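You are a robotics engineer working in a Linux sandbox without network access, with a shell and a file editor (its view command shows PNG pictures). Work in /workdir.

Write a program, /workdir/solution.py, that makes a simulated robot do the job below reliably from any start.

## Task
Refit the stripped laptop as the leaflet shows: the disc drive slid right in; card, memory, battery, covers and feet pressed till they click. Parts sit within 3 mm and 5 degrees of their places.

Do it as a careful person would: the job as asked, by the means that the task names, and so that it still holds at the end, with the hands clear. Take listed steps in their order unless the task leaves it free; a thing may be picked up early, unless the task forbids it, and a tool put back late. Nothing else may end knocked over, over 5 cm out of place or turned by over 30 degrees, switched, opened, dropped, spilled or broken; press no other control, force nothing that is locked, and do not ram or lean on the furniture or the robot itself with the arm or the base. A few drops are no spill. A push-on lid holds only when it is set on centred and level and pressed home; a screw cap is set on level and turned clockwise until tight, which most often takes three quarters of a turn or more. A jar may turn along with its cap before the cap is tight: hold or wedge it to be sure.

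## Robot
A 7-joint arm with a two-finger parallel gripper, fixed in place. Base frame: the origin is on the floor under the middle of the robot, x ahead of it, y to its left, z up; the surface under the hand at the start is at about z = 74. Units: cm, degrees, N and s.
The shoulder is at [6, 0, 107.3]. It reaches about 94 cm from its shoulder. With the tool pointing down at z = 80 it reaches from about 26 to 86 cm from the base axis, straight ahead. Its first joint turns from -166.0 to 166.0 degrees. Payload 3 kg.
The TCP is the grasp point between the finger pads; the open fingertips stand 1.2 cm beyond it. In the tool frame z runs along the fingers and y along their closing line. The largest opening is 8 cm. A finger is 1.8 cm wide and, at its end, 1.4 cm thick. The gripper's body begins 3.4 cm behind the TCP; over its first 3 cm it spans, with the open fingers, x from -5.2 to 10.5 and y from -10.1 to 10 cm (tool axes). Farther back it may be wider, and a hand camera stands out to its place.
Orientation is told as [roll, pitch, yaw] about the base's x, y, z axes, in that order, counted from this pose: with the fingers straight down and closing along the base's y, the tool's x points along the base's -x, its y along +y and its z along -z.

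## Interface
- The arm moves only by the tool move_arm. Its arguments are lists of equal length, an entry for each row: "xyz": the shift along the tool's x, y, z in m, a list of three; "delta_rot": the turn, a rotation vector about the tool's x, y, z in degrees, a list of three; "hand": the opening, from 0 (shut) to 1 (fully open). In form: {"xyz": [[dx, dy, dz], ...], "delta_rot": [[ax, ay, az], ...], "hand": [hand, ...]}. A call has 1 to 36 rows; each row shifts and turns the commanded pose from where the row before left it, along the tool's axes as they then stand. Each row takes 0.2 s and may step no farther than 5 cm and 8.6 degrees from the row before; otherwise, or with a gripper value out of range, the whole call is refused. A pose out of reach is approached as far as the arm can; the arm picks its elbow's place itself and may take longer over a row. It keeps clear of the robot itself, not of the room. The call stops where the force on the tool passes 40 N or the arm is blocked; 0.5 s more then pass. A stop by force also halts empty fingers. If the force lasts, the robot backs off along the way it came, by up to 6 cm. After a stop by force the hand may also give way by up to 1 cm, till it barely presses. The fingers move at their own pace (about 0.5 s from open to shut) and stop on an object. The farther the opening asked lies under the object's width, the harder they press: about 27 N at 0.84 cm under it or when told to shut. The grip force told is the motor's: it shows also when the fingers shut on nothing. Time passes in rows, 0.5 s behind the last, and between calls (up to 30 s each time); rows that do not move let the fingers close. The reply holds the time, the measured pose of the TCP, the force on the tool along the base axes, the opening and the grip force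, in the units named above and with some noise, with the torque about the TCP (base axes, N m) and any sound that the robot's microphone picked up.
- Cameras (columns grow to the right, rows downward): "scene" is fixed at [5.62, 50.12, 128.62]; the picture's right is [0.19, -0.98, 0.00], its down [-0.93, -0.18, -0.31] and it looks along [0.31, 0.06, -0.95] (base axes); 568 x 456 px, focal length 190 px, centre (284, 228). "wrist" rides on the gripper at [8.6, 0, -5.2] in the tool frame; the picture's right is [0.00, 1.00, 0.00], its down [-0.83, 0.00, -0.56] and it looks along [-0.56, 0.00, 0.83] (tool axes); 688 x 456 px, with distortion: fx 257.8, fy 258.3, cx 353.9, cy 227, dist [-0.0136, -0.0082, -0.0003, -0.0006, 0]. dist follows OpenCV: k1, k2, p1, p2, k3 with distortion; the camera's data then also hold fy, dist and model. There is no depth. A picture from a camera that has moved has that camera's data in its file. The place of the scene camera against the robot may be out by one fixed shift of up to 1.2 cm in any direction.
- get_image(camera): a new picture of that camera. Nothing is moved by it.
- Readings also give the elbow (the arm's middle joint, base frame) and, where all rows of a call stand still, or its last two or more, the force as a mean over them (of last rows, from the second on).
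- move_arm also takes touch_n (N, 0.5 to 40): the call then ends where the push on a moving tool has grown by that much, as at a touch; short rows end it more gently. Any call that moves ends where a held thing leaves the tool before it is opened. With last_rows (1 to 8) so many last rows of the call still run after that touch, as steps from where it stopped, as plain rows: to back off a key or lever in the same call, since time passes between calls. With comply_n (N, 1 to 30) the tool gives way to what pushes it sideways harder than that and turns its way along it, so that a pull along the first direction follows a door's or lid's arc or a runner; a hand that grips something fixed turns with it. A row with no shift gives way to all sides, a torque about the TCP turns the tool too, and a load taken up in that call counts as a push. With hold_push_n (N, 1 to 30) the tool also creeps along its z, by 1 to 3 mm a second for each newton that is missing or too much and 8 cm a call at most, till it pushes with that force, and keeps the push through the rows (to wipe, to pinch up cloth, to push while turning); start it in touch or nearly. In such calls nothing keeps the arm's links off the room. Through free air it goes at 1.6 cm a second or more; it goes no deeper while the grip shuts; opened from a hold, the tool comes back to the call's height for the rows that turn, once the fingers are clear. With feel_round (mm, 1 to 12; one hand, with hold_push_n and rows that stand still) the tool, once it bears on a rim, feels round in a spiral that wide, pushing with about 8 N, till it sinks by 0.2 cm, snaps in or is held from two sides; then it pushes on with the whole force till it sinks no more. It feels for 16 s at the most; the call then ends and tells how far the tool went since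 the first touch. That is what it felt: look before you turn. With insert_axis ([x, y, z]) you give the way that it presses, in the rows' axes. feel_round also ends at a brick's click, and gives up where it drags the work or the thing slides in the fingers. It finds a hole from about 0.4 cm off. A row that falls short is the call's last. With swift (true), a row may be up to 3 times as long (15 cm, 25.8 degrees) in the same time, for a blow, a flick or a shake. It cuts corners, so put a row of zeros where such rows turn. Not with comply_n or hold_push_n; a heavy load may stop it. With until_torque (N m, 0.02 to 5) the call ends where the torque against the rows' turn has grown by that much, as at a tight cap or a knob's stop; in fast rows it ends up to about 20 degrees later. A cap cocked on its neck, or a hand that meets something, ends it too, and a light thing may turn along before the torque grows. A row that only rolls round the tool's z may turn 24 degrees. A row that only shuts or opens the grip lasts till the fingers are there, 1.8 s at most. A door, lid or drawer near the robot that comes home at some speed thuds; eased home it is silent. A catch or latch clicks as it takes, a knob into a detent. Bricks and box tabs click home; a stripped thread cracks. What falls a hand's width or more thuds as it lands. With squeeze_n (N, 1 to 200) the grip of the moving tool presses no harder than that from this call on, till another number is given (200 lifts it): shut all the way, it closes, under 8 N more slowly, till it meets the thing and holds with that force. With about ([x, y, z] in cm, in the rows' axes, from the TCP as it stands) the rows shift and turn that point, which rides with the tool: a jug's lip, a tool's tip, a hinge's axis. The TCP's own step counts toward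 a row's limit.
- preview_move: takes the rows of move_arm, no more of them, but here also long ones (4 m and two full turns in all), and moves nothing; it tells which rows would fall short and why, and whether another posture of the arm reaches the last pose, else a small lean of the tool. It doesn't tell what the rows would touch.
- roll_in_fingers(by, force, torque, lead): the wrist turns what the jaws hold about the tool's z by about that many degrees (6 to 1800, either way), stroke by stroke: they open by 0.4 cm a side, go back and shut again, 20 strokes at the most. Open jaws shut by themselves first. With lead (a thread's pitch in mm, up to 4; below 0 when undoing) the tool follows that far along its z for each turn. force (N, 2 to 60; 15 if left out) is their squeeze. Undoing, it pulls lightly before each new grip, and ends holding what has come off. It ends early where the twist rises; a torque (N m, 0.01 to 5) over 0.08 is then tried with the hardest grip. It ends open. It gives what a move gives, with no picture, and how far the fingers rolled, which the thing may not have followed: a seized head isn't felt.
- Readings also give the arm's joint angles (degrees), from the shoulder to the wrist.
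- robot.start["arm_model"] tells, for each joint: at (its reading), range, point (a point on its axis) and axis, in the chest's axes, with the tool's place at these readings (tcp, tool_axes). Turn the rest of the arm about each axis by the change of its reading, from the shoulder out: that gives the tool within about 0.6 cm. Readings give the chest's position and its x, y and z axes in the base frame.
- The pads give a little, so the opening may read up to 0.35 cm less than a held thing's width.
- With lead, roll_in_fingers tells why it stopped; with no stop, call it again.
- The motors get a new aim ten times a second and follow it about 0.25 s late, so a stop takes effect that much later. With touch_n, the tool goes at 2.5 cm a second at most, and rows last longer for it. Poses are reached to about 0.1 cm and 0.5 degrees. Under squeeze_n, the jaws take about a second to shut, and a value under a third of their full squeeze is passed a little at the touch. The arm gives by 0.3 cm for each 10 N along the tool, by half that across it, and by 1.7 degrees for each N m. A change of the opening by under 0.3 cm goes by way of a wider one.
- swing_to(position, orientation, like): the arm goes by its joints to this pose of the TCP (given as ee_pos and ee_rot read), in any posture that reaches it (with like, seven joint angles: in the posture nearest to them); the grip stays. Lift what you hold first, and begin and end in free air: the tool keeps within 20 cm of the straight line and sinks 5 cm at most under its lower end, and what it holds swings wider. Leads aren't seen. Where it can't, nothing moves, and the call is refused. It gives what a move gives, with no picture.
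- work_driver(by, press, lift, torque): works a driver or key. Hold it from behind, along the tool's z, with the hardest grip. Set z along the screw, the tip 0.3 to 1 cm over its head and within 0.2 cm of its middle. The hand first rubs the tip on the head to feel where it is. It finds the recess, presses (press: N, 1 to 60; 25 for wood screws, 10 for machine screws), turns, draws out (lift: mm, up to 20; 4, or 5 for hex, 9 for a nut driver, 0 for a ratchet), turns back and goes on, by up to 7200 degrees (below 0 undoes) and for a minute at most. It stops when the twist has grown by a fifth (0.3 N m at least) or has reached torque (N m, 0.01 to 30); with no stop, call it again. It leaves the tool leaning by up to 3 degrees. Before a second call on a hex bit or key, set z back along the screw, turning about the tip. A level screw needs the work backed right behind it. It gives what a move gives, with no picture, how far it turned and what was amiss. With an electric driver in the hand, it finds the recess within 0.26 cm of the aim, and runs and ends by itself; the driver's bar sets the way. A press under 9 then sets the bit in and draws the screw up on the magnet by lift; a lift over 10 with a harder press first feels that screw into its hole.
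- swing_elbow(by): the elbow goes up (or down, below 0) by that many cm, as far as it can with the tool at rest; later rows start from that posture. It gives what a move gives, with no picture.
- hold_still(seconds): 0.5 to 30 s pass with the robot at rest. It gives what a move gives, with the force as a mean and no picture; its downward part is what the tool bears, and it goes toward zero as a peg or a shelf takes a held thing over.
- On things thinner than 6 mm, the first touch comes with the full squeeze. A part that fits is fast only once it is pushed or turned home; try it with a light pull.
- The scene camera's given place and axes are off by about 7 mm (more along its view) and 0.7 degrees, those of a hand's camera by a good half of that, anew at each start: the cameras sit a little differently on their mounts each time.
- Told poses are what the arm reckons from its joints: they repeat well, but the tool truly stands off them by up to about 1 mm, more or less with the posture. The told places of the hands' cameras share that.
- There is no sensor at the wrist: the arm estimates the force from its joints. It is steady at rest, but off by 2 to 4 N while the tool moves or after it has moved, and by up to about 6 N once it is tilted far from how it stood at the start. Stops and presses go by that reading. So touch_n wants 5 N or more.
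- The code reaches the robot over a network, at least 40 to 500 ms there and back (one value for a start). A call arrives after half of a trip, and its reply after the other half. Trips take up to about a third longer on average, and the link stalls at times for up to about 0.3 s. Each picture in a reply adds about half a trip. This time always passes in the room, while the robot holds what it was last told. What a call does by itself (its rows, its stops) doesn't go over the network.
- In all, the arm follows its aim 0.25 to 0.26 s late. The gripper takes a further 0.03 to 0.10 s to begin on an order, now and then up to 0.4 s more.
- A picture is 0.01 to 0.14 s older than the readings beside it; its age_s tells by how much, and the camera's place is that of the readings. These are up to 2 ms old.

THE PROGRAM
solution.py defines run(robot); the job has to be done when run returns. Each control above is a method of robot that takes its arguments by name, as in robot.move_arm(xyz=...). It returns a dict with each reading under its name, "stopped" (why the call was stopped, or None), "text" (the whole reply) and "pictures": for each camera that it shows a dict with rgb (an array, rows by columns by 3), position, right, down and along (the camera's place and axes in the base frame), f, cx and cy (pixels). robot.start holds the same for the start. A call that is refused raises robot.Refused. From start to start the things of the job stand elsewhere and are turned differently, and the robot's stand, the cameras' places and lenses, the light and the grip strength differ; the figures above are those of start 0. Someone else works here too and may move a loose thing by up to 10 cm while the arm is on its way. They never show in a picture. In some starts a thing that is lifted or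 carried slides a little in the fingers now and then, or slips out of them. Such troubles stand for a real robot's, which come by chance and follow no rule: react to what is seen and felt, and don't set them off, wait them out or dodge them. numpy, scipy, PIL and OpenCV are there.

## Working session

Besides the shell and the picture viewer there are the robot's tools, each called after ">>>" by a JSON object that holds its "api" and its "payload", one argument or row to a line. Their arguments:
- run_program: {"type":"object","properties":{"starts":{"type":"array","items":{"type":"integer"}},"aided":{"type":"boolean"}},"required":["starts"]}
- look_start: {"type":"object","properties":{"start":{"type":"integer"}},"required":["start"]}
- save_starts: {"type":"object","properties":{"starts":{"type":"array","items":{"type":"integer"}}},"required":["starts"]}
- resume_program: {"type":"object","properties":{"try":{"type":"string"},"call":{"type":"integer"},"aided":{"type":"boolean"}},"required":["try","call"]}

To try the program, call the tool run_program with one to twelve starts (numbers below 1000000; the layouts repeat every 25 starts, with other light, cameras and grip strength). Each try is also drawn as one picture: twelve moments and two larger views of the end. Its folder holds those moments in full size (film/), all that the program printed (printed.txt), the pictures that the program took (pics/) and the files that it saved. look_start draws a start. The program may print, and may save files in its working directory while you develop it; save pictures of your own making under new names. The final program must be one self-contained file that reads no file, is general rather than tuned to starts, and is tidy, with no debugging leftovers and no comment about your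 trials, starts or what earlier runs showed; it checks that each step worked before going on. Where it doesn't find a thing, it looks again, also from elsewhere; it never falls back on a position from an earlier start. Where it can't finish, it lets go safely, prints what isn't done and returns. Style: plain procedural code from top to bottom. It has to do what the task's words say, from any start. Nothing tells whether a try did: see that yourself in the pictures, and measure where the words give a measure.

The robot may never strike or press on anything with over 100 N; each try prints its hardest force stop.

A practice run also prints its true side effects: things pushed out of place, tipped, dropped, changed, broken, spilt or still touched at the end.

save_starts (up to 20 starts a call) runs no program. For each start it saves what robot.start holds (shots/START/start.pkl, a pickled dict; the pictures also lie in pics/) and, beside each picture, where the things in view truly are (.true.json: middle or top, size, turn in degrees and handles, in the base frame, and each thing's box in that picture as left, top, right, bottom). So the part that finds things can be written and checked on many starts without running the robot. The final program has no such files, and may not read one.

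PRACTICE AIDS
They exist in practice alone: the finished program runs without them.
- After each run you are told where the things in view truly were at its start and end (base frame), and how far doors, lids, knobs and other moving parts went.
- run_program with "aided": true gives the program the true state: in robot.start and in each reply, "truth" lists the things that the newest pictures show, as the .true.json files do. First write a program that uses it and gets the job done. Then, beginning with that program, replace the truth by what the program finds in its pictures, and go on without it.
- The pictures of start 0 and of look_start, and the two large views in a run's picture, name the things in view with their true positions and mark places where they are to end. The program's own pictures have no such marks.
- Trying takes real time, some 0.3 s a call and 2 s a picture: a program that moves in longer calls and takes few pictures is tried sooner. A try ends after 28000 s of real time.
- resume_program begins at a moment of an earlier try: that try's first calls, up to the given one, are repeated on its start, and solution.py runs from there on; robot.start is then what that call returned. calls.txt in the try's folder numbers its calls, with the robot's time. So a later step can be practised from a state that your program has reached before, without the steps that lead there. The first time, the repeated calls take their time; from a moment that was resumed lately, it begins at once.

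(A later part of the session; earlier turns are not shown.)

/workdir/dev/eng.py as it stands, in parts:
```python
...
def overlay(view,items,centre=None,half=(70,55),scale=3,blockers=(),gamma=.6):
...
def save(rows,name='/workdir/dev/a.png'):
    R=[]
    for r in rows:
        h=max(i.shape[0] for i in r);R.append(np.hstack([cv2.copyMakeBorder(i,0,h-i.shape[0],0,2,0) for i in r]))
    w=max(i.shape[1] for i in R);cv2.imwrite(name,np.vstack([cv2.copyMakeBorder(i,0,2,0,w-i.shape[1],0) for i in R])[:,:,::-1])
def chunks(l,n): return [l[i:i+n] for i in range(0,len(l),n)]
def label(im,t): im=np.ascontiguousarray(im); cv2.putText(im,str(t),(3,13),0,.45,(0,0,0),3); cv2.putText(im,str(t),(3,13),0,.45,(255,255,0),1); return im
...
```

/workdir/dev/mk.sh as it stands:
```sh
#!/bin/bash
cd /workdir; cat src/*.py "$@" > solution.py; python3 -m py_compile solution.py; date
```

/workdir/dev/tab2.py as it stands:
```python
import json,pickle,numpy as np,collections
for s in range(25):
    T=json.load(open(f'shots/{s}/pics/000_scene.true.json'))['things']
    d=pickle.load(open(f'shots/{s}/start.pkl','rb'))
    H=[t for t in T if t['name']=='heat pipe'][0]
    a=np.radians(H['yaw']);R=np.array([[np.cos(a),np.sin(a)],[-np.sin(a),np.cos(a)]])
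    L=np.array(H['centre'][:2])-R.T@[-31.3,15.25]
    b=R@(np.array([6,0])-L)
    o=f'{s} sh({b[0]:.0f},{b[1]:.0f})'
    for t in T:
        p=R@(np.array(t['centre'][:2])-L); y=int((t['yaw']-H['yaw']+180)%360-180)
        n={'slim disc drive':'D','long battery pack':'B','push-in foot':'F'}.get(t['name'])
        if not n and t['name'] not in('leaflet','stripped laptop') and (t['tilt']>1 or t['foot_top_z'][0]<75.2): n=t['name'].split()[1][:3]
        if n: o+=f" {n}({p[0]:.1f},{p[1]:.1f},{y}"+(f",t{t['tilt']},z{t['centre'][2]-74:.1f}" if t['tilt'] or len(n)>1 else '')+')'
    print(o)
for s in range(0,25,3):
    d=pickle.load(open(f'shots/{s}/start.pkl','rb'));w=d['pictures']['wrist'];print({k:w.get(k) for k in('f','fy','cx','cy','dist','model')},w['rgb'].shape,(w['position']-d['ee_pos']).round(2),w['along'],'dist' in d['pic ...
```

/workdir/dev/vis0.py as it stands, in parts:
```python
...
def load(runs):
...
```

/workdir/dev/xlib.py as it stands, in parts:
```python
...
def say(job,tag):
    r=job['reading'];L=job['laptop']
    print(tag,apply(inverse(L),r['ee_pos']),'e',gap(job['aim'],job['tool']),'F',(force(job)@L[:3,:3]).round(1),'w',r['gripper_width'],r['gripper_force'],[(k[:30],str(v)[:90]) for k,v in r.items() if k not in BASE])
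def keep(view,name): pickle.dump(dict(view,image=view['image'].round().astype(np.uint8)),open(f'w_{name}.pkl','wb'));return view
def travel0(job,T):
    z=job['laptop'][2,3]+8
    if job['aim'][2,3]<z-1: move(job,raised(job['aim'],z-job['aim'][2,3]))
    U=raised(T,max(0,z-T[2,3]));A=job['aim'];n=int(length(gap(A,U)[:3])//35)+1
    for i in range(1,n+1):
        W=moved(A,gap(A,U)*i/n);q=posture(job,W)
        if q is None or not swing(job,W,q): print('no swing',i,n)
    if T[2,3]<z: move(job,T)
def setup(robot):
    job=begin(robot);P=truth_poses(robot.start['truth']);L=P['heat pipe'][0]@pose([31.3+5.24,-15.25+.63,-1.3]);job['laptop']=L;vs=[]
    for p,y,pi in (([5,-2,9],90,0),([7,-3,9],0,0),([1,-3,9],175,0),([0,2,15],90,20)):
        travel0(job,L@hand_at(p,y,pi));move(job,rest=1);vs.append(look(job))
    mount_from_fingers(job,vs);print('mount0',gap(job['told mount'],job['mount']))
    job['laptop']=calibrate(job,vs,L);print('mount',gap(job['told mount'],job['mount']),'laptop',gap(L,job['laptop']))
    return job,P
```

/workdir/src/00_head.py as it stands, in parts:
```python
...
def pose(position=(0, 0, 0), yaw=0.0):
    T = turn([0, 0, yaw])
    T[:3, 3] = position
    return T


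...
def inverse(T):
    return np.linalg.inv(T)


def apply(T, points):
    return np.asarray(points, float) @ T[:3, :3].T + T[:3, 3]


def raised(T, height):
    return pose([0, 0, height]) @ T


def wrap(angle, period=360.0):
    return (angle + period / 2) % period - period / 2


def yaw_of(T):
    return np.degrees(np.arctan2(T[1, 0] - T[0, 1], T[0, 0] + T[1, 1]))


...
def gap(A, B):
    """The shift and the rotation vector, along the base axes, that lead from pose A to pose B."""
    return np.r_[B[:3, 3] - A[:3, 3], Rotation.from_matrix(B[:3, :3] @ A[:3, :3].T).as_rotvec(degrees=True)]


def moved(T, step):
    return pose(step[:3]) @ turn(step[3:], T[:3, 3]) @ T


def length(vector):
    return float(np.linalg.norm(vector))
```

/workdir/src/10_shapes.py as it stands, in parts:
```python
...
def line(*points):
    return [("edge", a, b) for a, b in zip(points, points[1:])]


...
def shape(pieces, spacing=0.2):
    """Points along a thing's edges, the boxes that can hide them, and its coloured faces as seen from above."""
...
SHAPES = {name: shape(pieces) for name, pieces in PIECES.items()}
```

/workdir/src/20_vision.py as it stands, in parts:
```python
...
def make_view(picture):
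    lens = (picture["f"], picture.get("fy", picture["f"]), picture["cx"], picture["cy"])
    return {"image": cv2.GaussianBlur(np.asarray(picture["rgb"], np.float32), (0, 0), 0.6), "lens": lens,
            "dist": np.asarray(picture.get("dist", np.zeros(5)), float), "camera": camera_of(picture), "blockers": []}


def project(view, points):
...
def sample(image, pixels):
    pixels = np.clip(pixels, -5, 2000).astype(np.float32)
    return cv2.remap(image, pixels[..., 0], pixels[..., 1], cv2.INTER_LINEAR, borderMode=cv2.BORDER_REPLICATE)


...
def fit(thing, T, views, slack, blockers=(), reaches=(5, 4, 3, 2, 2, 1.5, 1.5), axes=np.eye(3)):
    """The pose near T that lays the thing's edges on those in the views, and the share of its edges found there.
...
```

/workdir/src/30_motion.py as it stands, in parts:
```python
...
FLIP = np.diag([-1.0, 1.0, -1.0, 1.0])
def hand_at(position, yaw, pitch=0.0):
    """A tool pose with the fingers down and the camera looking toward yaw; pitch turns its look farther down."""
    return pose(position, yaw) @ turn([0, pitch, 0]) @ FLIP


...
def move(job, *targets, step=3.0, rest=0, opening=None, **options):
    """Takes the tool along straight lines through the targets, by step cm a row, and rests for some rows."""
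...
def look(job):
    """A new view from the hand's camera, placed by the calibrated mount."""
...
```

View /workdir/dev/a.png

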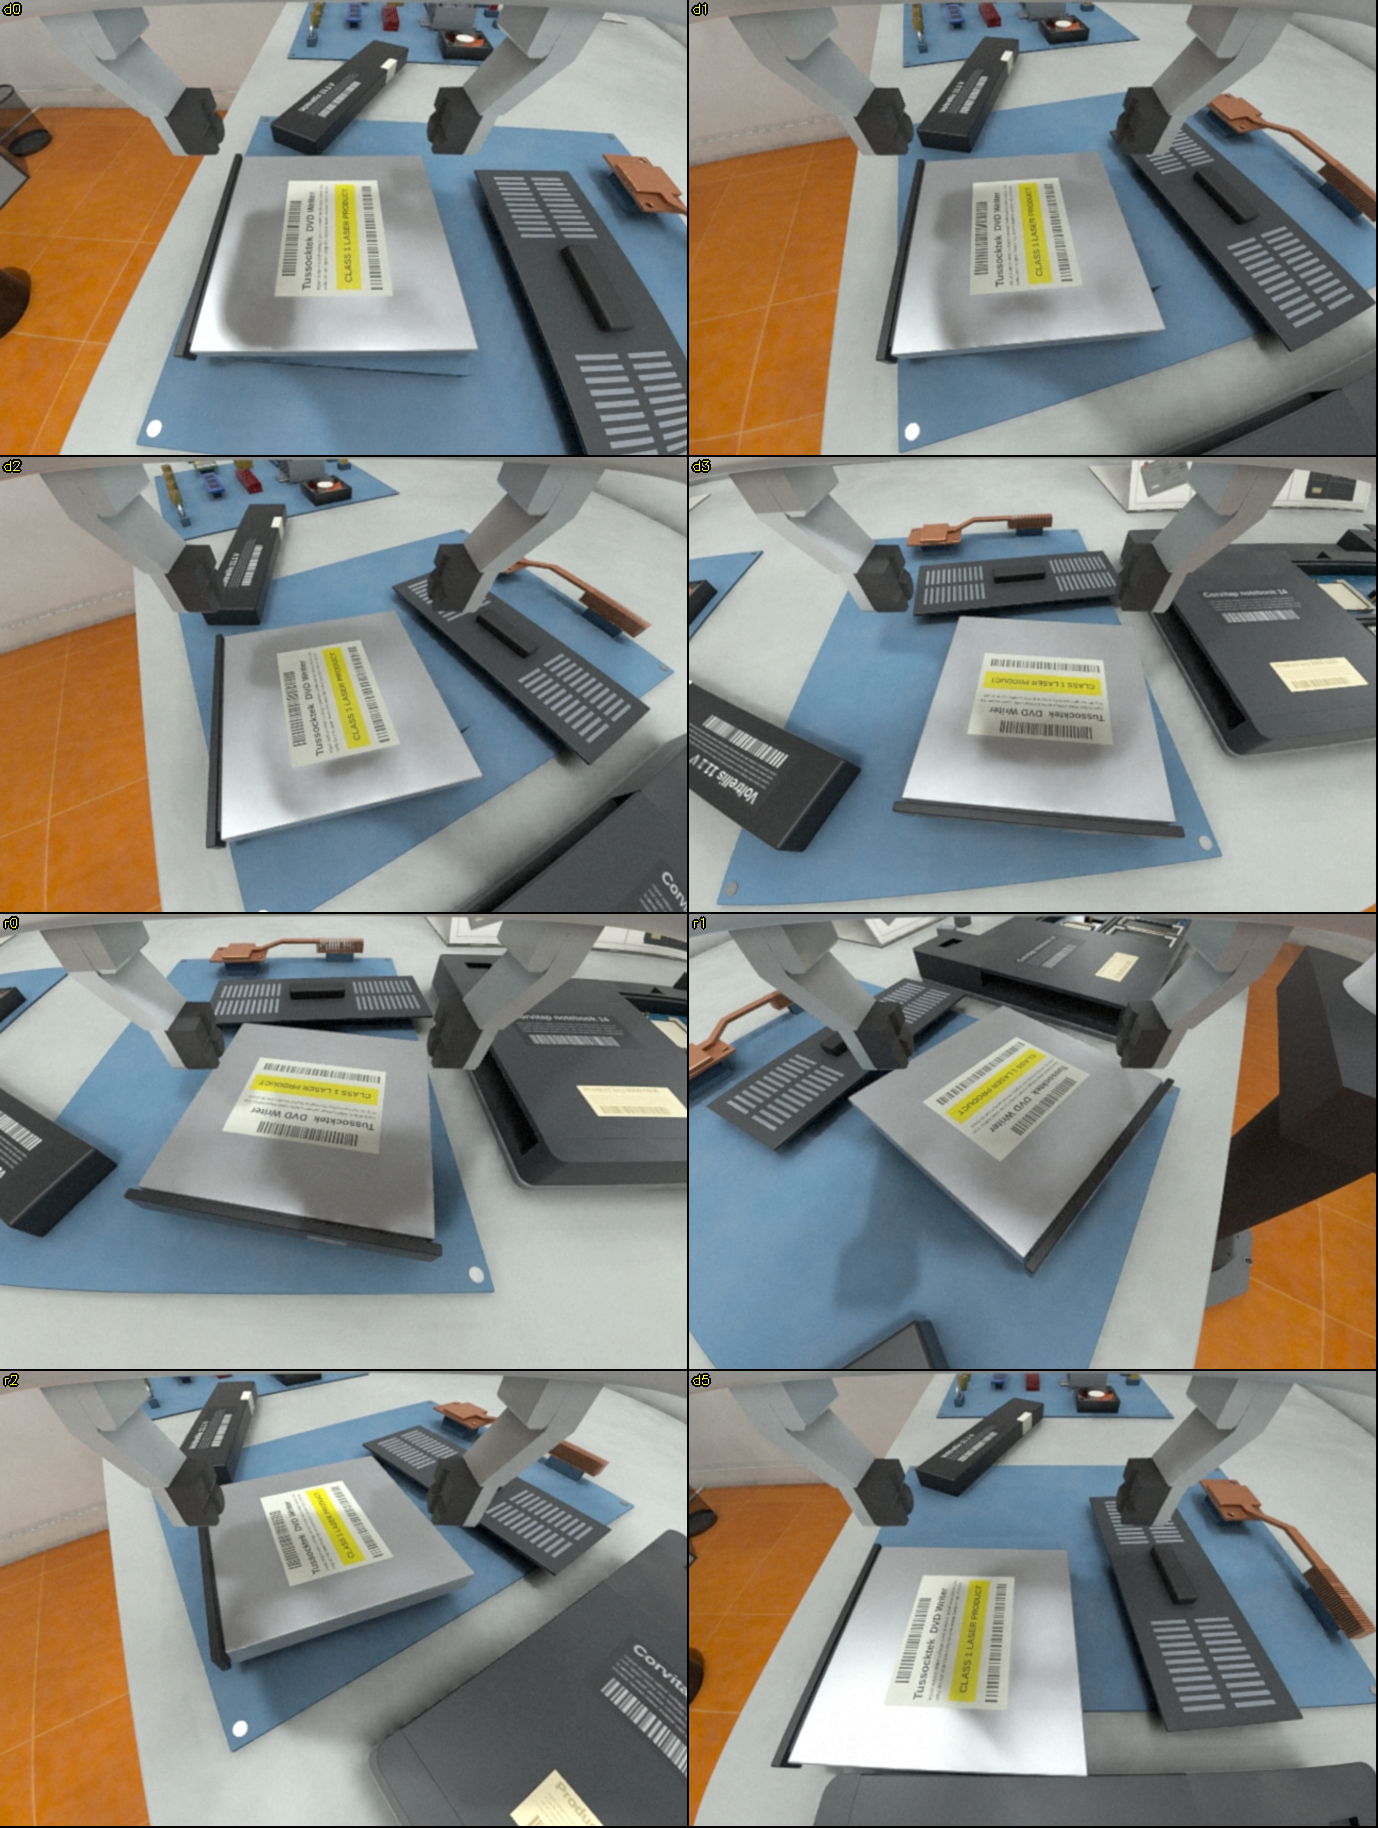

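```bash
cd /workdir && cat > /tmp/a.py <<'E'
exec(open('/workdir/dev/eng.py').read())
import json
L=pickle.load(open('runs/010_start2/L.pkl','rb'))
th=SHAPES['drive']
def ortho(v,L,x0,x1,y0,y1,z,s):
    X,Y=np.meshgrid(np.arange(x0,x1,1/s),np.arange(y1,y0,-1/s))
    P=apply(L,np.stack([X,Y,0*X+z],-1));im=sample(v['image'],project(v,P)).astype(np.uint8).copy()
    for x in range(int(x0),int(x1),2): cv2.putText(im,str(x),(int((x-x0)*s)-10,12),0,.35,(255,0,0));cv2.line(im,(int((x-x0)*s),14),(int((x-x0)*s),22),(255,0,0))
    for y in range(int(y0),int(y1),2): cv2.putText(im,str(y),(0,int((y1-y)*s)+4),0,.35,(255,0,0));cv2.line(im,(24,int((y1-y)*s)),(32,int((y1-y)*s)),(255,0,0))
    return im
ims=[]
for n in ['d0','d1','d2','d3','r0','d4','d5']:
    v=pickle.load(open(f'runs/010_start2/w_{n}.pkl','rb'));v['image']=v['image'].astype(np.float32)
    T2,s=max((fit(th,L@pose([x,y,1.5],a),[v],[.8,.8,.1,.5,.5,5],[(SHAPES['laptop'],L)],reaches=(12,10,8,5,3,2,1.5)) for a in(70,80,90) for x in(-30,-28.5,-27,-25.5,-24) for y in (-8.4,-7.3,-6.2)),key=lambda r:r[1])
    R=inverse(L)@T2;print(n,R[:3,3],'%.1f'%yaw_of(R),'%.2f'%s,'tool',(inverse(L)@v['tool'])[:3,3],yaw_of(inverse(L)@v['tool']@FLIP))
    if n in('d0','d1','d2'): ims.append(ortho(v,L,-38,-20,-17,2,1.5,24))
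save([ims])
for s in range(25):
    for f in glob.glob(f'shots/{s}/pics/*scene*.true.json'):
        T=json.load(open(f));T=T['things'] if isinstance(T,dict) else T
        for t in T:
            if t['name']=='slim disc drive': print(s,{k:t[k] for k in t if k not in('name','box')})
E
python3 /tmp/a.py; python3 dev/tab2.py | cut -c1-220 | head -30
```

```text
d0 [-30.07  -8.32   1.68] 91.7 0.35 tool [-30.09  -8.27   9.99] -175.98411282832342
d1 [-28.57  -8.41   1.56] 79.8 0.85 tool [-28.06  -8.47  10.36] 165.08403468082327
d2 [-28.58  -8.38   1.53] 76.4 0.83 tool [-28.43  -8.35  10.78] 154.09618302675787
d3 [-27.98  -7.52   1.5 ] 79.6 0.85 tool [-29.39  -7.21  10.67] 84.69624259488727
r0 [-30.14  -7.19   1.56] 79.9 0.51 tool [-27.02  -8.98   7.96] 89.99793314478497
d4 [-25.64  -7.59   1.45] 81.8 0.49 tool [-27.59  -3.98  10.27] 179.9841089308541
d5 [-25.71  -7.41   1.52] 88.4 0.45 tool [-24.93  -4.    10.33] -179.91333377081386
0 {'centre': [-4.0, 62.6, 76.2], 'size': [13.4, 13.2, 1.4], 'yaw': -45.0, 'tilt': 0, 'foot_top_z': [75.5, 76.9]}
1 {'centre': [52.9, 6.2, 76.2], 'size': [13.4, 13.2, 1.4], 'yaw': -116.0, 'tilt': 0, 'foot_top_z': [75.5, 76.9]}
2 {'centre': [35.3, 39.2, 76.2], 'size': [13.4, 13.2, 1.4], 'yaw': 4.0, 'tilt': 0, 'foot_top_z': [75.5, 76.9]}
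3 {'centre': [10.2, 62.6, 76.2], 'size': [13.4, 13.2, 1.4], 'yaw': -45.0, 'tilt': 0, 'foot_top_z': [75.5, 76.9]}
4 {'centre': [10.2, 55.6, 76.2], 'size': [13.4, 13.2, 1.4], 'yaw': -45.0, 'tilt': 0, 'foot_top_z': [75.5, 76.9]}
5 {'centre': [10.2, 48.5, 76.2], 'size': [13.4, 13.2, 1.4], 'yaw': -45.0, 'tilt': 0, 'foot_top_z': [75.5, 76.9]}
6 {'centre': [9.3, 51.9, 76.2], 'size': [13.4, 13.2, 1.4], 'yaw': 144.0, 'tilt': 0, 'foot_top_z': [75.5, 76.9]}
7 {'centre': [7.0, 62.3, 76.2], 'size': [13.4, 13.2, 1.4], 'yaw': 116.0, 'tilt': 0, 'foot_top_z': [75.5, 76.9]}
8 {'centre': [6.8, 54.3, 76.2], 'size': [13.4, 13.2, 1.4], 'yaw': 144.0, 'tilt': 0, 'foot_top_z': [75.5, 76.9]}
9 {'centre': [1.4, 56.9, 76.2], 'size': [13.4, 13.2, 1.4], 'yaw': -137.0, 'tilt': 0, 'foot_top_z': [75.5, 76.9]}
10 {'centre': [3.0, 57.9, 76.2], 'size': [13.4, 13.2, 1.4], 'yaw': -137.0, 'tilt': 0, 'foot_top_z': [75.5, 76.9]}
11 {'centre': [33.8, 33.5, 76.2], 'size': [13.4, 13.2, 1.4], 'yaw': -95.0, 'tilt': 0, 'foot_top_z': [75.5, 76.9]}
12 {'centre': [13.7, 59.1, 76.2], 'size': [13.4, 13.2, 1.4], 'yaw': -45.0, 'tilt': 0, 'foot_top_z': [75.5, 76.9]}
13 {'centre': [13.7, 52.0, 76.2], 'size': [13.4, 13.2, 1.4], 'yaw': -45.0, 'tilt': 0, 'foot_top_z': [75.5, 76.9]}
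14 {'centre': [52.2, 6.6, 76.2], 'size': [13.4, 13.2, 1.4], 'yaw': 117.0, 'tilt': 0, 'foot_top_z': [75.5, 76.9]}
15 {'centre': [52.0, -6.6, 76.2], 'size': [13.4, 13.2, 1.4], 'yaw': -135.0, 'tilt': 0, 'foot_top_z': [75.5, 76.9]}
16 {'centre': [36.5, 42.1, 76.2], 'size': [13.4, 13.2, 1.4], 'yaw': -90.0, 'tilt': 0, 'foot_top_z': [75.5, 76.9]}
17 {'centre': [33.2, 38.9, 76.2], 'size': [13.4, 13.2, 1.4], 'yaw': 88.0, 'tilt': 0, 'foot_top_z': [75.5, 76.9]}
18 {'centre': [3.0, 56.5, 76.2], 'size': [13.4, 13.2, 1.4], 'yaw': -62.0, 'tilt': 0, 'foot_top_z': [75.5, 76.9]}
19 {'centre': [5.2, 66.2, 75.9], 'size': [13.4, 13.2, 1.4], 'yaw': -139.0, 'tilt': 8, 'foot_top_z': [74.3, 77.6]}
20 {'centre': [15.0, 58.4, 76.2], 'size': [13.4, 13.2, 1.4], 'yaw': 38.0, 'tilt': 0, 'foot_top_z': [75.5, 76.9]}
21 {'centre': [36.5, 37.1, 76.2], 'size': [13.4, 13.2, 1.4], 'yaw': -90.0, 'tilt': 0, 'foot_top_z': [75.5, 76.9]}
22 {'centre': [10.2, 62.6, 76.2], 'size': [13.4, 13.2, 1.4], 'yaw': -45.0, 'tilt': 0, 'foot_top_z': [75.5, 76.9]}
23 {'centre': [13.7, 59.1, 76.2], 'size': [13.4, 13.2, 1.4], 'yaw': -45.0, 'tilt': 0, 'foot_top_z': [75.5, 76.9]}
24 {'centre': [6.6, 61.3, 76.2], 'size': [13.4, 13.2, 1.4], 'yaw': 135.0, 'tilt': 0, 'foot_top_z': [75.5, 76.9]}
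0 sh(23,-44) D(-28.1,-7.0,0) car(39.1,-11.1,-3,t37,z1.3) B(-47.6,-4.4,175,t1,z1.2) F(20.3,33.6,-136) F(41.5,-17.9,-19,t90,z0.7)
1 sh(10,-39) pro(25.5,-12.4,2,t29,z1.3) D(-27.8,-10.5,19) car(37.8,-12.7,14,t35,z1.2) B(-49.2,-6.5,111,t2,z1.1) F(13.8,16.2,164) F(3.3,16.5,-68)
2 sh(9,-38) D(-30.2,-8.2,94) B(-49.0,-7.4,153) F(0.5,18.7,177) F(-5.2,16.9,109)
3 sh(13,-54) pro(24.2,-7.6,2,t0,z0.5) D(-28.1,-7.0,0) car(37.7,-12.3,0,t37,z1.2) mem(29.9,0.9,5,t13,z1.2) B(-42.3,0.5,96) F(27.4,25.0,-179) F(17.1,-14.4,101)
4 sh(8,-49) D(-28.1,-7.0,0) B(-46.7,-6.5,-105,t3,z1.2) F(24.0,5.2,-5) F(15.2,16.3,-136)
5 sh(3,-44) D(-28.1,-7.0,0) B(-49.7,-5.1,-56,t1,z1.1) F(3.5,21.2,-58) F(23.5,27.6,167)
6 sh(8,-49) D(-26.1,-10.3,-171) mem(29.7,0.3,13,t15,z1.3) B(-51.7,-7.2,99) F(41.4,5.1,151) F(46.1,-1.9,-22)
7 sh(13,-54) pro(25.3,-12.3,-2,t30,z1.3) D(-30.2,-9.5,161) B(-47.9,-5.9,-119,t2,z1.2) F(25.5,4.4,-1) F(10.5,-16.5,-116)
8 sh(8,-49) D(-29.6,-10.3,-171) mem(25.1,2.7,-16,t9,z1.0) mem(30.7,0.9,-2,t13,z1.2) B(-45.1,-0.4,84,t5,z1.2) F(17.3,-15.7,-49) F(44.3,-10.8,5)
9 sh(18,-44) D(-25.2,-7.2,-92) mem(25.0,0.1,-10,t16,z1.4) mem(30.2,0.7,1,t14,z1.2) B(-48.9,-7.3,-3) F(13.7,14.2,-29) F(30.9,28.6,51)
10 sh(13,-49) D(-29.8,-10.4,-92) car(38.5,-9.6,15,t0,z0.5) B(-49.0,-5.8,-115,t2,z1.1) F(7.1,19.1,-19) F(15.5,18.6,-8)
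11 sh(4,-38) pro(23.8,-9.9,4,t21,z1.1) D(-29.5,-9.7,-5) car(37.6,-12.0,-1,t33,z1.1) B(-45.6,-5.3,-117,t2,z1.2) F(31.7,4.3,-73) F(23.2,23.5,-51)
12 sh(8,-54) D(-28.1,-7.0,0) car(39.1,-10.5,2,t26,z1.1) mem(31.1,0.3,-8,t15,z1.3) B(-51.7,1.0,82) F(0.7,15.5,55) F(36.9,-17.8,131)
13 sh(3,-49) D(-28.1,-7.0,0) car(36.7,-12.0,-4,t0,z0.5) mem(24.8,0.2,-13,t16,z1.3) B(-41.8,-0.6,88) F(-14.0,15.9,-166) F(38.9,6.0,125)
14 sh(10,-39) pro(25.8,-12.5,-7,t24,z1.2) D(-27.6,-11.3,-108) B(-51.0,-7.9,106) F(6.0,16.1,39) F(43.8,-13.7,-78)
15 sh(-0,-44) D(-28.1,-7.0,0) B(-52.1,-4.8,-87) F(14.3,15.3,169) F(10.9,-15.1,-39)
16 sh(14,-37) pro(24.0,-8.2,2,t0,z0.5) D(-28.1,-7.0,0) car(37.7,-12.6,1,t35,z1.2) B(-51.2,1.3,90) F(-6.3,20.1,58) F(33.8,5.5,-86)
17 sh(14,-37) pro(24.3,-10.8,0,t32,z1.3) D(-24.9,-10.2,178) car(39.3,-10.7,-1,t30,z1.1) mem(25.0,1.6,-16,t11,z1.1) B(-48.1,-5.3,71,t2,z1.1) F(6.9,-15.1,169) F(6.9,18.8,-51)
18 sh(13,-49) D(-28.8,-11.4,-17) car(36.6,-12.2,-3,t0,z0.5) B(-49.0,-2.2,-119,t2,z1.1) F(25.8,28.2,-170) F(3.5,22.2,-47)
19 sh(13,-54) pro(25.4,-12.5,2,t29,z1.3) D(-34.2,-8.0,-94,t8,z1.9) mem(29.7,-0.0,13,t17,z1.4) B(-49.0,-8.2,111,t2,z1.1) F(45.9,9.9,-128) F(21.9,4.6,119)
20 sh(8,-59) D(-26.7,-11.5,83) mem(30.9,2.6,-4,t10,z1.0) B(-41.2,-5.0,90) F(44.7,-7.7,23) F(-2.3,19.5,-50)
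21 sh(9,-37) D(-28.1,-7.0,0) B(-49.1,-7.3,-67,t2,z1.1) F(45.9,-10.5,-47) F(27.9,4.3,-90)
22 sh(13,-54) D(-28.1,-7.0,0) car(38.8,-10.5,5,t27,z1.1) B(-48.0,-5.5,60,t2,z1.2) F(-2.2,19.5,-13) F(42.2,10.2,68)
23 sh(8,-54) D(-28.1,-7.0,0) B(-51.5,-3.6,-171) F(0.1,18.2,135) F(44.1,12.4,6)
24 sh(18,-54) D(-24.7,-10.5,-180) mem(30.3,0.5,8,t14,z1.3) B(-44.2,-8.0,-132) F(17.8,16.5,-50) F(26.3,21.5,16)
{'f': 257.8, 'fy': 258.3, 'cx': 353.9, 'cy': 227.0, 'dist': array([-0.0136, -0.0082, -0.0003, -0.0006,  0.    ]), 'model': 'radial'} (456, 688, 3) [-8.56 -0.07  5.18] [ 0.564   0.0011 -0.8257] False
{'f': 257.8, 'fy': 258.3, 'cx': 353.9, 'cy': 227.0, 'dist': array([-0.0136, -0.0082, -0.0003, -0.0006,  0.    ]), 'model': 'radial'} (456, 688, 3) [-8.63  0.08  5.19] [ 5.623e-01 -6.000e-04 -8.270e-01] False
{'f': 257.8, 'fy': 258.3, 'cx': 353.9, 'cy': 227.0, 'dist': array([-0.0136, -0.0082, -0.0003, -0.0006,  0.    ]), 'model': 'radial'} (456, 688, 3) [-8.53 -0.05  5.15] [ 0.5646  0.0021 -0.8254] False
{'f': 257.8, 'fy': 258.3, 'cx': 353.9, 'cy': 227.0, 'dist': array([-0.0136, -0.0082, -0.0003, -0.0006,  0.    ]), 'model': 'radial'} (456, 688, 3) [-8.7  -0.05  5.18] [ 5.615e-01 -1.000e-04 -8.275e-01] False
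{'f': 257.8, 'fy': 258.3, 'cx': 353.9, 'cy': 227.0, 'dist': array([-0.0136, -0.0082, -0.0003, -0.0006,  0.    ]), 'model': 'radial'} (456, 688, 3) [-8.66  0.13  5.2 ] [ 0.5593 -0.0024 -0.8289] False
```

View /workdir/dev/a.png

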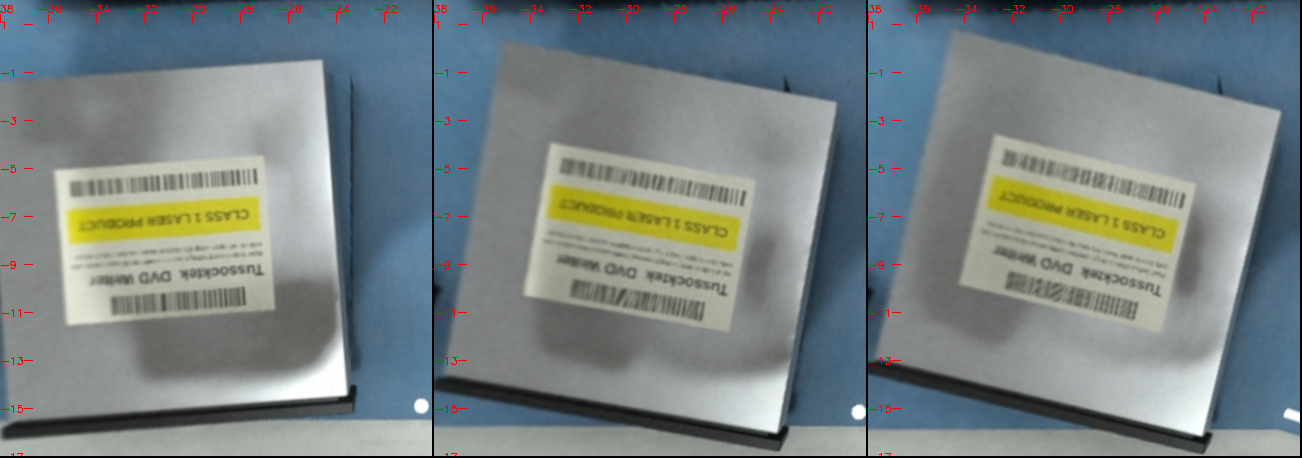

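```bash
cd /workdir && cat > dev/e7.py <<'E'
TIP=1.23
def settle(job,target,tol=.025):
    for _ in range(4):
        e=gap(job['tool'],target)
        if length(e[:3])<tol*1.5 and length(e[3:])<.2:break
        move(job,moved(job['aim'],e*.8))
def run(robot):
    job,P=setup(robot);L=job['laptop'];th=SHAPES['drive'];T=P['drive'][0];cnt=[0];pickle.dump(L,open('L.pkl','wb'))
    def see(T,free=False):
        v=keep(look(job),f'd{cnt[0]}');cnt[0]+=1
        T2,s=max((fit(th,T@pose([dx,0,dz],a),[v],[.5,.5,.5,5,5,5] if free else [.5,.5,.05,.3,.3,5],[(SHAPES['laptop'],L)],reaches=(12,10,8,5,3,2,1.5)) for a in(0,-8,8) for dx in(0,-.6) for dz in((0,-1) if free else(0,))),key=lambda r:r[1])
        R=inverse(L)@T2;print(' drive',cnt[0]-1,gap(np.eye(4),R),'s %.2f'%s);return T2
    rel=hand_at([-6.38,-7.33,.03+TIP],90)
    travel0(job,raised(T@rel,5));T=see(T);move(job,raised(T@rel,1.8),opening=2.5);T=see(T);settle(job,raised(T@rel,1.8))
    move(job,raised(job['aim'],-1.8),step=.4,touch_n=6);say(job,'down');move(job,opening=0,rest=3);say(job,'grip');T=see(T);held=inverse(job['tool'])@T;A=job['aim']
    for h in(.7,2):
        move(job,raised(A,h),step=.3,rest=3);say(job,'lift');see(job['tool']@held,True)
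    robot.hold_still(seconds=8);see(job['tool']@held,True)
    move(job,A,step=.3,rest=2);say(job,'back');T=see(job['tool']@held);held=inverse(job['tool'])@T
    for x,y in((-28.1,-3.6),(-24.2,-3.6)):
        G=L@pose([x,y,0])@inverse(held);G[2,3]=A[2,3];move(job,G,step=.4,rest=2);say(job,'moved');T=see(job['tool']@held,True)
    move(job,opening=2.5,rest=2);move(job,raised(job['aim'],5));T=see(T)
    for k,(p,y,pi) in enumerate((([-18,-9,6],45,-25),([-18,2,6],-20,-25),([-18,-8,6],90,-25))):
        travel0(job,L@hand_at(p,y,pi));T=see(T)
    rel=hand_at([-4,-.5,1.27+TIP],0)
    G=T@rel;travel0(job,raised(G,4));move(job,raised(G,.4),opening=8);move(job,raised(G,-.2),step=.2,rest=2);say(job,'press')
    for x in(-23.8,-23.4,-23,-22.5,-21.5):
        move(job,raised(L@pose([x,-3.6,1.5])@rel,-.2),step=.2,rest=2);say(job,'drag');T=see(job['tool']@inverse(rel))
    move(job,raised(job['aim'],4))
    G=T@hand_at([-6.7-.9-.6,0,.25+TIP],0);move(job,raised(G,4),opening=1.5);move(job,G,touch_n=6,step=.5)
    for x in(-27,-24,-20,-18.6,-18.3,-18.1,-17.9):
        move(job,L@hand_at([x,-3.6,1.75+TIP],0),step=.5,rest=2,touch_n=8);say(job,'push')
    move(job,L@hand_at([-19,-3.6,1.75+TIP],0),L@hand_at([-19,-3.6,8],0));v=keep(look(job),'end');print(gap(L,fit(SHAPES['laptop'],L,[v],[.5,.5,.05,.05,.05,2])[0]));see(L@pose([-10.6,-3.6,1.5]))
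E
dev/mk.sh dev/xlib.py dev/e7.py
```

```text
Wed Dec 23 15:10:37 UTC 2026
```

>>> {"api": "run_program", "payload": {
  "starts": [21],
  "aided": true
}}

```text
start 21: the program ran to its end; ended at 118 s after 77 calls; force stops 1, the hardest at 40 N; side effects: none; picture: runs/011_start21/film.png
truly, at the start (base frame, cm): laptop processor middle [31.2, -14.4, 75.5], turned -89.0 degrees; heat pipe middle [58.7, 40.3, 75.9], turned -90.0 degrees; laptop fan middle [31.3, -22.5, 75.8], turned -90.0 degrees; small solid-state disk middle [40.7, -29.2, 75.7], turned 0.0 degrees; slim disc drive middle [36.5, 37.1, 76.2], turned -90.0 degrees; wireless card middle [31.3, -30.0, 75.5], turned -90.0 degrees; laptop memory stick middle [40.1, -14.6, 75.4], turned -84.0 degrees; laptop memory stick middle [40.6, -21.9, 75.4], turned -99.0 degrees; long battery pack middle [36.1, 58.1, 75.1], turned -157.0 degrees; vented bay cover middle [49.7, 37.2, 75.8], turned -90.0 degrees; plain bay cover middle [56.6, -21.5, 75.8], turned -92.0 degrees; push-in foot middle [33.0, -36.9, 74.8], turned -137.0 degrees; push-in foot middle [47.8, -18.9, 75.1], turned 180.0 degrees; stripped laptop middle [43.5, 9.0, 75.6], turned -90.0 degrees
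truly, at the end (base frame, cm): laptop processor middle [31.2, -14.4, 75.5], turned -89.0 degrees; heat pipe middle [58.7, 40.3, 75.9], turned -90.0 degrees; laptop fan middle [31.3, -22.5, 75.8], turned -90.0 degrees; small solid-state disk middle [40.7, -29.2, 75.7], turned 0.0 degrees; slim disc drive middle [39.9, 19.5, 76.1], turned -90.0 degrees; laptop memory stick middle [40.1, -14.6, 75.4], turned -84.0 degrees; laptop memory stick middle [40.6, -21.9, 75.4], turned -99.0 degrees; long battery pack middle [36.1, 58.1, 75.1], turned -157.0 degrees; vented bay cover middle [50.6, 37.2, 75.8], turned -87.0 degrees; push-in foot middle [47.8, -18.9, 75.1], turned 180.0 degrees; stripped laptop middle [43.5, 9.0, 75.6], turned -90.0 degrees; leaflet middle [79.9, 13.6, 87.3], turned -90.0 degrees; cooler fan middle [50.5, 70.8, 75.0], turned -90.0 degrees
56   0.73  -0.26] s 0.85
back [-34.48 -14.35   2.74] e [-0.    0.03 -0.01  0.03 -0.37 -0.13] F [ 0.4  0.7 -0.1] w 0.43 29.9 []
 drive 6 [-27.86  -7.13   1.48  -0.09  -0.09  -0.92] s 0.92
moved [-34.61 -10.91   2.77] e [ 0.02  0.01  0.02 -0.19  0.29 -0.02] F [ 0.4 -0.6 -0.2] w 0.43 30.1 []
 drive 7 [-27.98  -3.74   1.49  -0.09  -0.1   -1.26] s 0.89
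moved [-30.71 -10.88   2.75] e [ 0.04  0.01  0.   -0.19  0.19 -0.02] F [ 0.7 -1.4  0.1] w 0.43 29.9 []
 drive 8 [-24.33  -3.53   1.53   0.08  -0.01   1.27] s 0.86
 drive 9 [-24.32  -3.52   1.51  -0.06  -0.12   0.8 ] s 0.90
no swing 1 1
 drive 10 [-24.36  -3.52   1.53  -0.05  -0.03   0.96] s 0.87
no swing 1 1
 drive 11 [-24.58  -3.19   1.58   0.16   0.05   6.36] s 0.83
 drive 12 [-24.53  -3.13   1.56  -0.04   0.     6.01] s 0.80
press [-28.46  -4.04   4.01] e [ 0.01  0.01  0.15  0.1  -0.06 -0.11] F [-0.3 -0.5  2.4] w 7.99 0.3 []
drag [-27.88  -4.     3.99] e [ 0.1   0.08  0.19  0.2  -0.02  0.1 ] F [-1.3 -0.6  5.7] w 7.99 0.0 []
 drive 13 [-23.89  -3.49   1.5   -0.05  -0.02   0.78] s 0.87
drag [-27.5   -4.09   3.99] e [ 0.01  0.1   0.19  0.2  -0.02 -0.  ] F [-1.4 -0.7  6.2] w 7.99 0.0 []
 drive 14 [-23.51  -3.61   1.52  -0.03  -0.05   0.59] s 0.87
drag [-27.05  -4.07   4.02] e [ 0.03  0.05  0.22  0.2  -0.03 -0.1 ] F [-1.6 -1.2  5.5] w 7.99 0.1 []
 drive 15 [-23.05  -3.6    1.53  -0.07  -0.07   0.57] s 0.86
drag [-26.68  -4.11   3.99] e [-0.01  0.18  0.19  0.3  -0.03 -0.1 ] F [-1.2 -1.9  5.6] w 7.99 0.3 []
 drive 16 [-22.77  -3.66   1.51  -0.06  -0.04   0.46] s 0.86
drag [-25.6   -4.05   4.01] e [ 0.05  0.1   0.21  0.2  -0.03 -0.1 ] F [-2.5 -0.8  6. ] w 7.99 0.1 []
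 drive 17 [-21.74  -3.64   1.5   -0.06  -0.06   0.19] s 0.86
push [-26.99  -3.62   2.98] e [-0.02 -0.01 -0.   -0.1   0.08 -0.1 ] F [-0.4 -1.4 -0.8] w 1.49 0.1 []
push [-24.03  -3.63   2.94] e [-0.03  0.03 -0.04 -0.1   0.08 -0.1 ] F [-0.5  0.6  0. ] w 1.49 0.1 []
push [-19.99  -3.59   2.96] e [ 0.01 -0.01 -0.02 -0.1   0.08 -0.1 ] F [ 0.3 -0.4  0.4] w 1.49 0.0 []
push [-18.66  -3.63   2.97] e [-0.03  0.06 -0.01 -0.1   0.08 -0.1 ] F [-0.  -0.9 -0.5] w 1.49 0.0 []
push [-18.32  -3.56   2.97] e [ 0.04  0.02 -0.01 -0.1   0.08 -0.1 ] F [-0.2 -0.4 -1.5] w 1.49 0.1 []
push [-18.16  -3.59   2.99] e [ 0.01  0.06  0.01 -0.1   0.08 -0.1 ] F [-1.8 -0.1 -1.8] w 1.49 0.2 []
push [-18.15  -3.61   3.01] e [-0.01  0.25  0.03  0.1   0.08  0.1 ] F [-6.6  2.  -2.5] w 1.51 0.4 []
[-0.04  0.04  0.01  0.06  0.    0.08]
 drive 18 [-10.68  -3.87   1.53  -0.     0.16  -0.61] s 0.63
```

```bash
cd /workdir && head -22 runs/011_start21/printed.txt; cat > /tmp/a.py <<'E'
exec(open('/workdir/dev/eng.py').read())
ims=[]
for n in ['d2','d4','d10','d11','d12','end']:
    v=pickle.load(open(f'runs/011_start21/w_{n}.pkl','rb'))
    ims.append(label(overlay(v,[],scale=1,gamma=.7),n))
save(chunks(ims,2))
E
python3 /tmp/a.py
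```

```text
mount0 [-0.07  0.05  0.47  0.    0.    0.  ]
mount [-0.1   0.13  0.48  0.31  0.15  0.23] laptop [-0.   -0.09  0.01 -0.    0.02 -0.2 ]
 drive 0 [-28.07  -7.06   1.47  -0.08  -0.16  -0.04] s 0.92
 drive 1 [-28.06  -7.06   1.49  -0.12  -0.13  -0.08] s 0.91
down [-34.5  -14.35   2.78] e [-0.    0.05  0.03  0.03 -0.27 -0.13] F [-0.2 -0.7 -0.6] w 2.54 0.0 []
grip [-34.48 -14.35   2.76] e [-0.    0.03  0.01  0.03 -0.27 -0.13] F [-0.2 -0.5 -0.7] w 0.43 29.9 []
 drive 2 [-28.01  -6.99   1.49  -0.08  -0.15   0.42] s 0.93
lift [-34.46 -14.36   3.45] e [-0.01  0.01  0.    0.13 -0.07 -0.13] F [ 0.4 -0.8 -3.3] w 0.43 29.4 []
 drive 3 [-27.96  -7.17   2.    -1.3    0.72  -0.19] s 0.91
lift [-34.41 -14.32   4.76] e [ 0.03 -0.04  0.01  0.13 -0.07 -0.13] F [-0.2  0.4 -3.7] w 0.43 30.0 []
 drive 4 [-27.88  -7.14   3.26  -1.51   0.68  -0.39] s 0.87
 drive 5 [-27.89  -7.17   3.26  -1.56   0.73  -0.26] s 0.85
back [-34.48 -14.35   2.74] e [-0.    0.03 -0.01  0.03 -0.37 -0.13] F [ 0.4  0.7 -0.1] w 0.43 29.9 []
 drive 6 [-27.86  -7.13   1.48  -0.09  -0.09  -0.92] s 0.92
moved [-34.61 -10.91   2.77] e [ 0.02  0.01  0.02 -0.19  0.29 -0.02] F [ 0.4 -0.6 -0.2] w 0.43 30.1 []
 drive 7 [-27.98  -3.74   1.49  -0.09  -0.1   -1.26] s 0.89
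moved [-30.71 -10.88   2.75] e [ 0.04  0.01  0.   -0.19  0.19 -0.02] F [ 0.7 -1.4  0.1] w 0.43 29.9 []
 drive 8 [-24.33  -3.53   1.53   0.08  -0.01   1.27] s 0.86
 drive 9 [-24.32  -3.52   1.51  -0.06  -0.12   0.8 ] s 0.90
no swing 1 1
 drive 10 [-24.36  -3.52   1.53  -0.05  -0.03   0.96] s 0.87
no swing 1 1
```

View /workdir/dev/a.png

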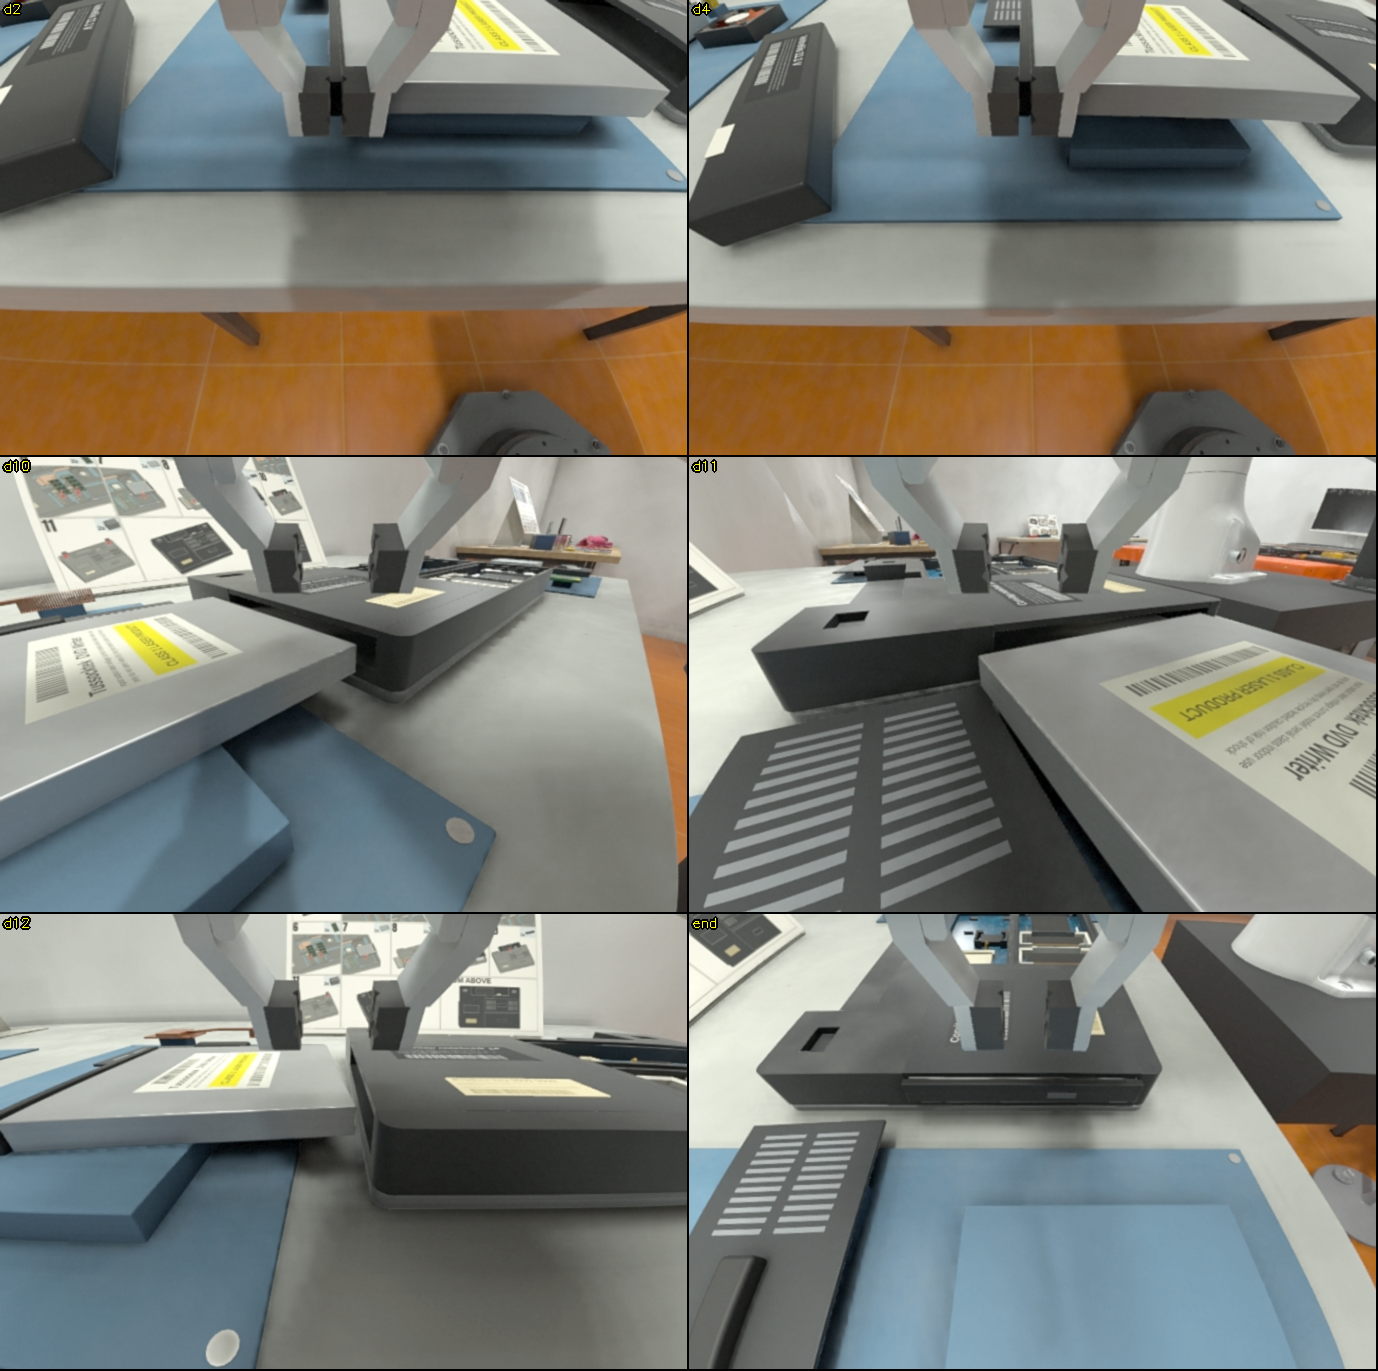

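```bash
cd /workdir; cat > /tmp/a.py <<'E'
exec(open('/workdir/dev/eng.py').read())
import json
ims=[]
for s in list(range(25)):
    S=pickle.load(open(f'shots/{s}/start.pkl','rb'));v=make_view(S['pictures']['scene'])
    T={}
    for f in glob.glob(f'shots/{s}/pics/*.true.json'):
        J=json.load(open(f));J=J['things'] if isinstance(J,dict) else J
        for t in J:T[t['name']]=t
    hp=T.get('heat pipe');L=pose([*hp['centre'][:2],74],hp['yaw'])@pose([31.3,-15.25,0]);Li=inverse(L)
    lf=T.get('leaflet')
    print(s,'cam',apply(Li,v['camera'][:3,3]).round(),'tool',apply(Li,S['ee_pos']).round(),'f',round(v['lens'][0]),v['image'].shape[:2],'leaf',lf and (apply(Li,lf['centre']).round(1),lf['size'],wrap(lf['yaw']-hp['yaw'])),S['chest position'])
    ims.append(label(cv2.resize(v['image'].astype(np.uint8),(284,228),interpolation=cv2.INTER_AREA),s))
save(chunks(ims,5))
E
python3 /tmp/a.py
```

```text
0 cam [-12.  -9.  55.] tool [30. -1. 27.] f 190 (456, 568) leaf None [-0.0, 0.0, 107.3]
1 cam [55.  6. 55.] tool [-11.  -6.  28.] f 224 (456, 568) leaf None [0.0, -0.02, 107.31]
2 cam [ 58. -38.  55.] tool [28.  1. 28.] f 236 (456, 568) leaf (array([ 8.9, 33. , 13.3]), [42.0, 19.3, 26.5], 2.0) [0.02, -0.01, 107.3]
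3 cam [-33.  -8.  55.] tool [ 21. -13.  34.] f 190 (456, 568) leaf None [-0.0, -0.0, 107.3]
4 cam [-3.  9. 55.] tool [ 2. -5. 35.] f 214 (456, 568) leaf None [0.01, -0.02, 107.3]
5 cam [ 61. -55.  71.] tool [-12.  -4.  28.] f 222 (456, 568) leaf None [-0.01, 0.0, 107.31]
6 cam [ 66. -59.  55.] tool [12. -6. 34.] f 217 (456, 568) leaf None [0.02, -0.01, 107.29]
7 cam [-11.  -8.  71.] tool [ 33. -16.  26.] f 216 (456, 568) leaf None [-0.01, -0.02, 107.3]
8 cam [-13.  20.  55.] tool [-21.  -6.  31.] f 202 (456, 568) leaf None [-0.0, 0.01, 107.32]
9 cam [-3. 25. 55.] tool [-0.  2. 29.] f 212 (456, 568) leaf (array([ 2.1, 34.4, 13.3]), [42.0, 19.3, 26.5], 3.0) [-0.01, 0.01, 107.31]
10 cam [-10.  -3.  71.] tool [ 39. -16.  25.] f 194 (456, 568) leaf None [0.01, 0.01, 107.29]
11 cam [-45.  -4.  55.] tool [ 41. -19.  30.] f 190 (456, 568) leaf None [0.01, 0.01, 107.29]
12 cam [-26.   3.  55.] tool [ 47. -22.  34.] f 190 (456, 568) leaf None [0.01, 0.0, 107.29]
13 cam [-8.  9. 71.] tool [ 44. -27.  30.] f 190 (456, 568) leaf None [-0.01, -0.0, 107.29]
14 cam [-59. -60.  55.] tool [40. -3. 30.] f 249 (456, 568) leaf None [0.0, 0.0, 107.3]
15 cam [-59. -55.  71.] tool [-9. -2. 28.] f 270 (456, 568) leaf (array([ 0.7, 35. , 13.3]), [42.0, 19.3, 26.5], 2.0) [-0.02, 0.0, 107.29]
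16 cam [ 63. -20.  55.] tool [28.  3. 31.] f 212 (456, 568) leaf None [-0.0, 0.01, 107.3]
17 cam [ 78. -37.  71.] tool [-6.  1. 32.] f 282 (456, 568) leaf (array([ 4.1, 36.6, 13.3]), [42.0, 19.3, 26.5], 4.0) [0.0, 0.01, 107.31]
18 cam [-33.  -4.  55.] tool [ 40. -24.  33.] f 190 (456, 568) leaf None [-0.0, 0.0, 107.31]
19 cam [ 71. -65.  71.] tool [ 43. -16.  34.] f 252 (456, 568) leaf None [-0.01, 0.01, 107.31]
20 cam [-3. -0. 71.] tool [ -5. -23.  25.] f 222 (456, 568) leaf None [0.0, -0.0, 107.29]
21 cam [-55. -20.  55.] tool [22.  3. 33.] f 205 (456, 568) leaf None [0.02, 0.0, 107.31]
22 cam [ 2.  5. 55.] tool [ -2. -15.  27.] f 210 (456, 568) leaf None [-0.0, 0.01, 107.3]
23 cam [-13.  15.  71.] tool [ 48. -31.  34.] f 206 (456, 568) leaf None [0.0, 0.01, 107.29]
24 cam [-4. 15. 55.] tool [  7. -20.  31.] f 209 (456, 568) leaf None [-0.0, -0.01, 107.31]
```

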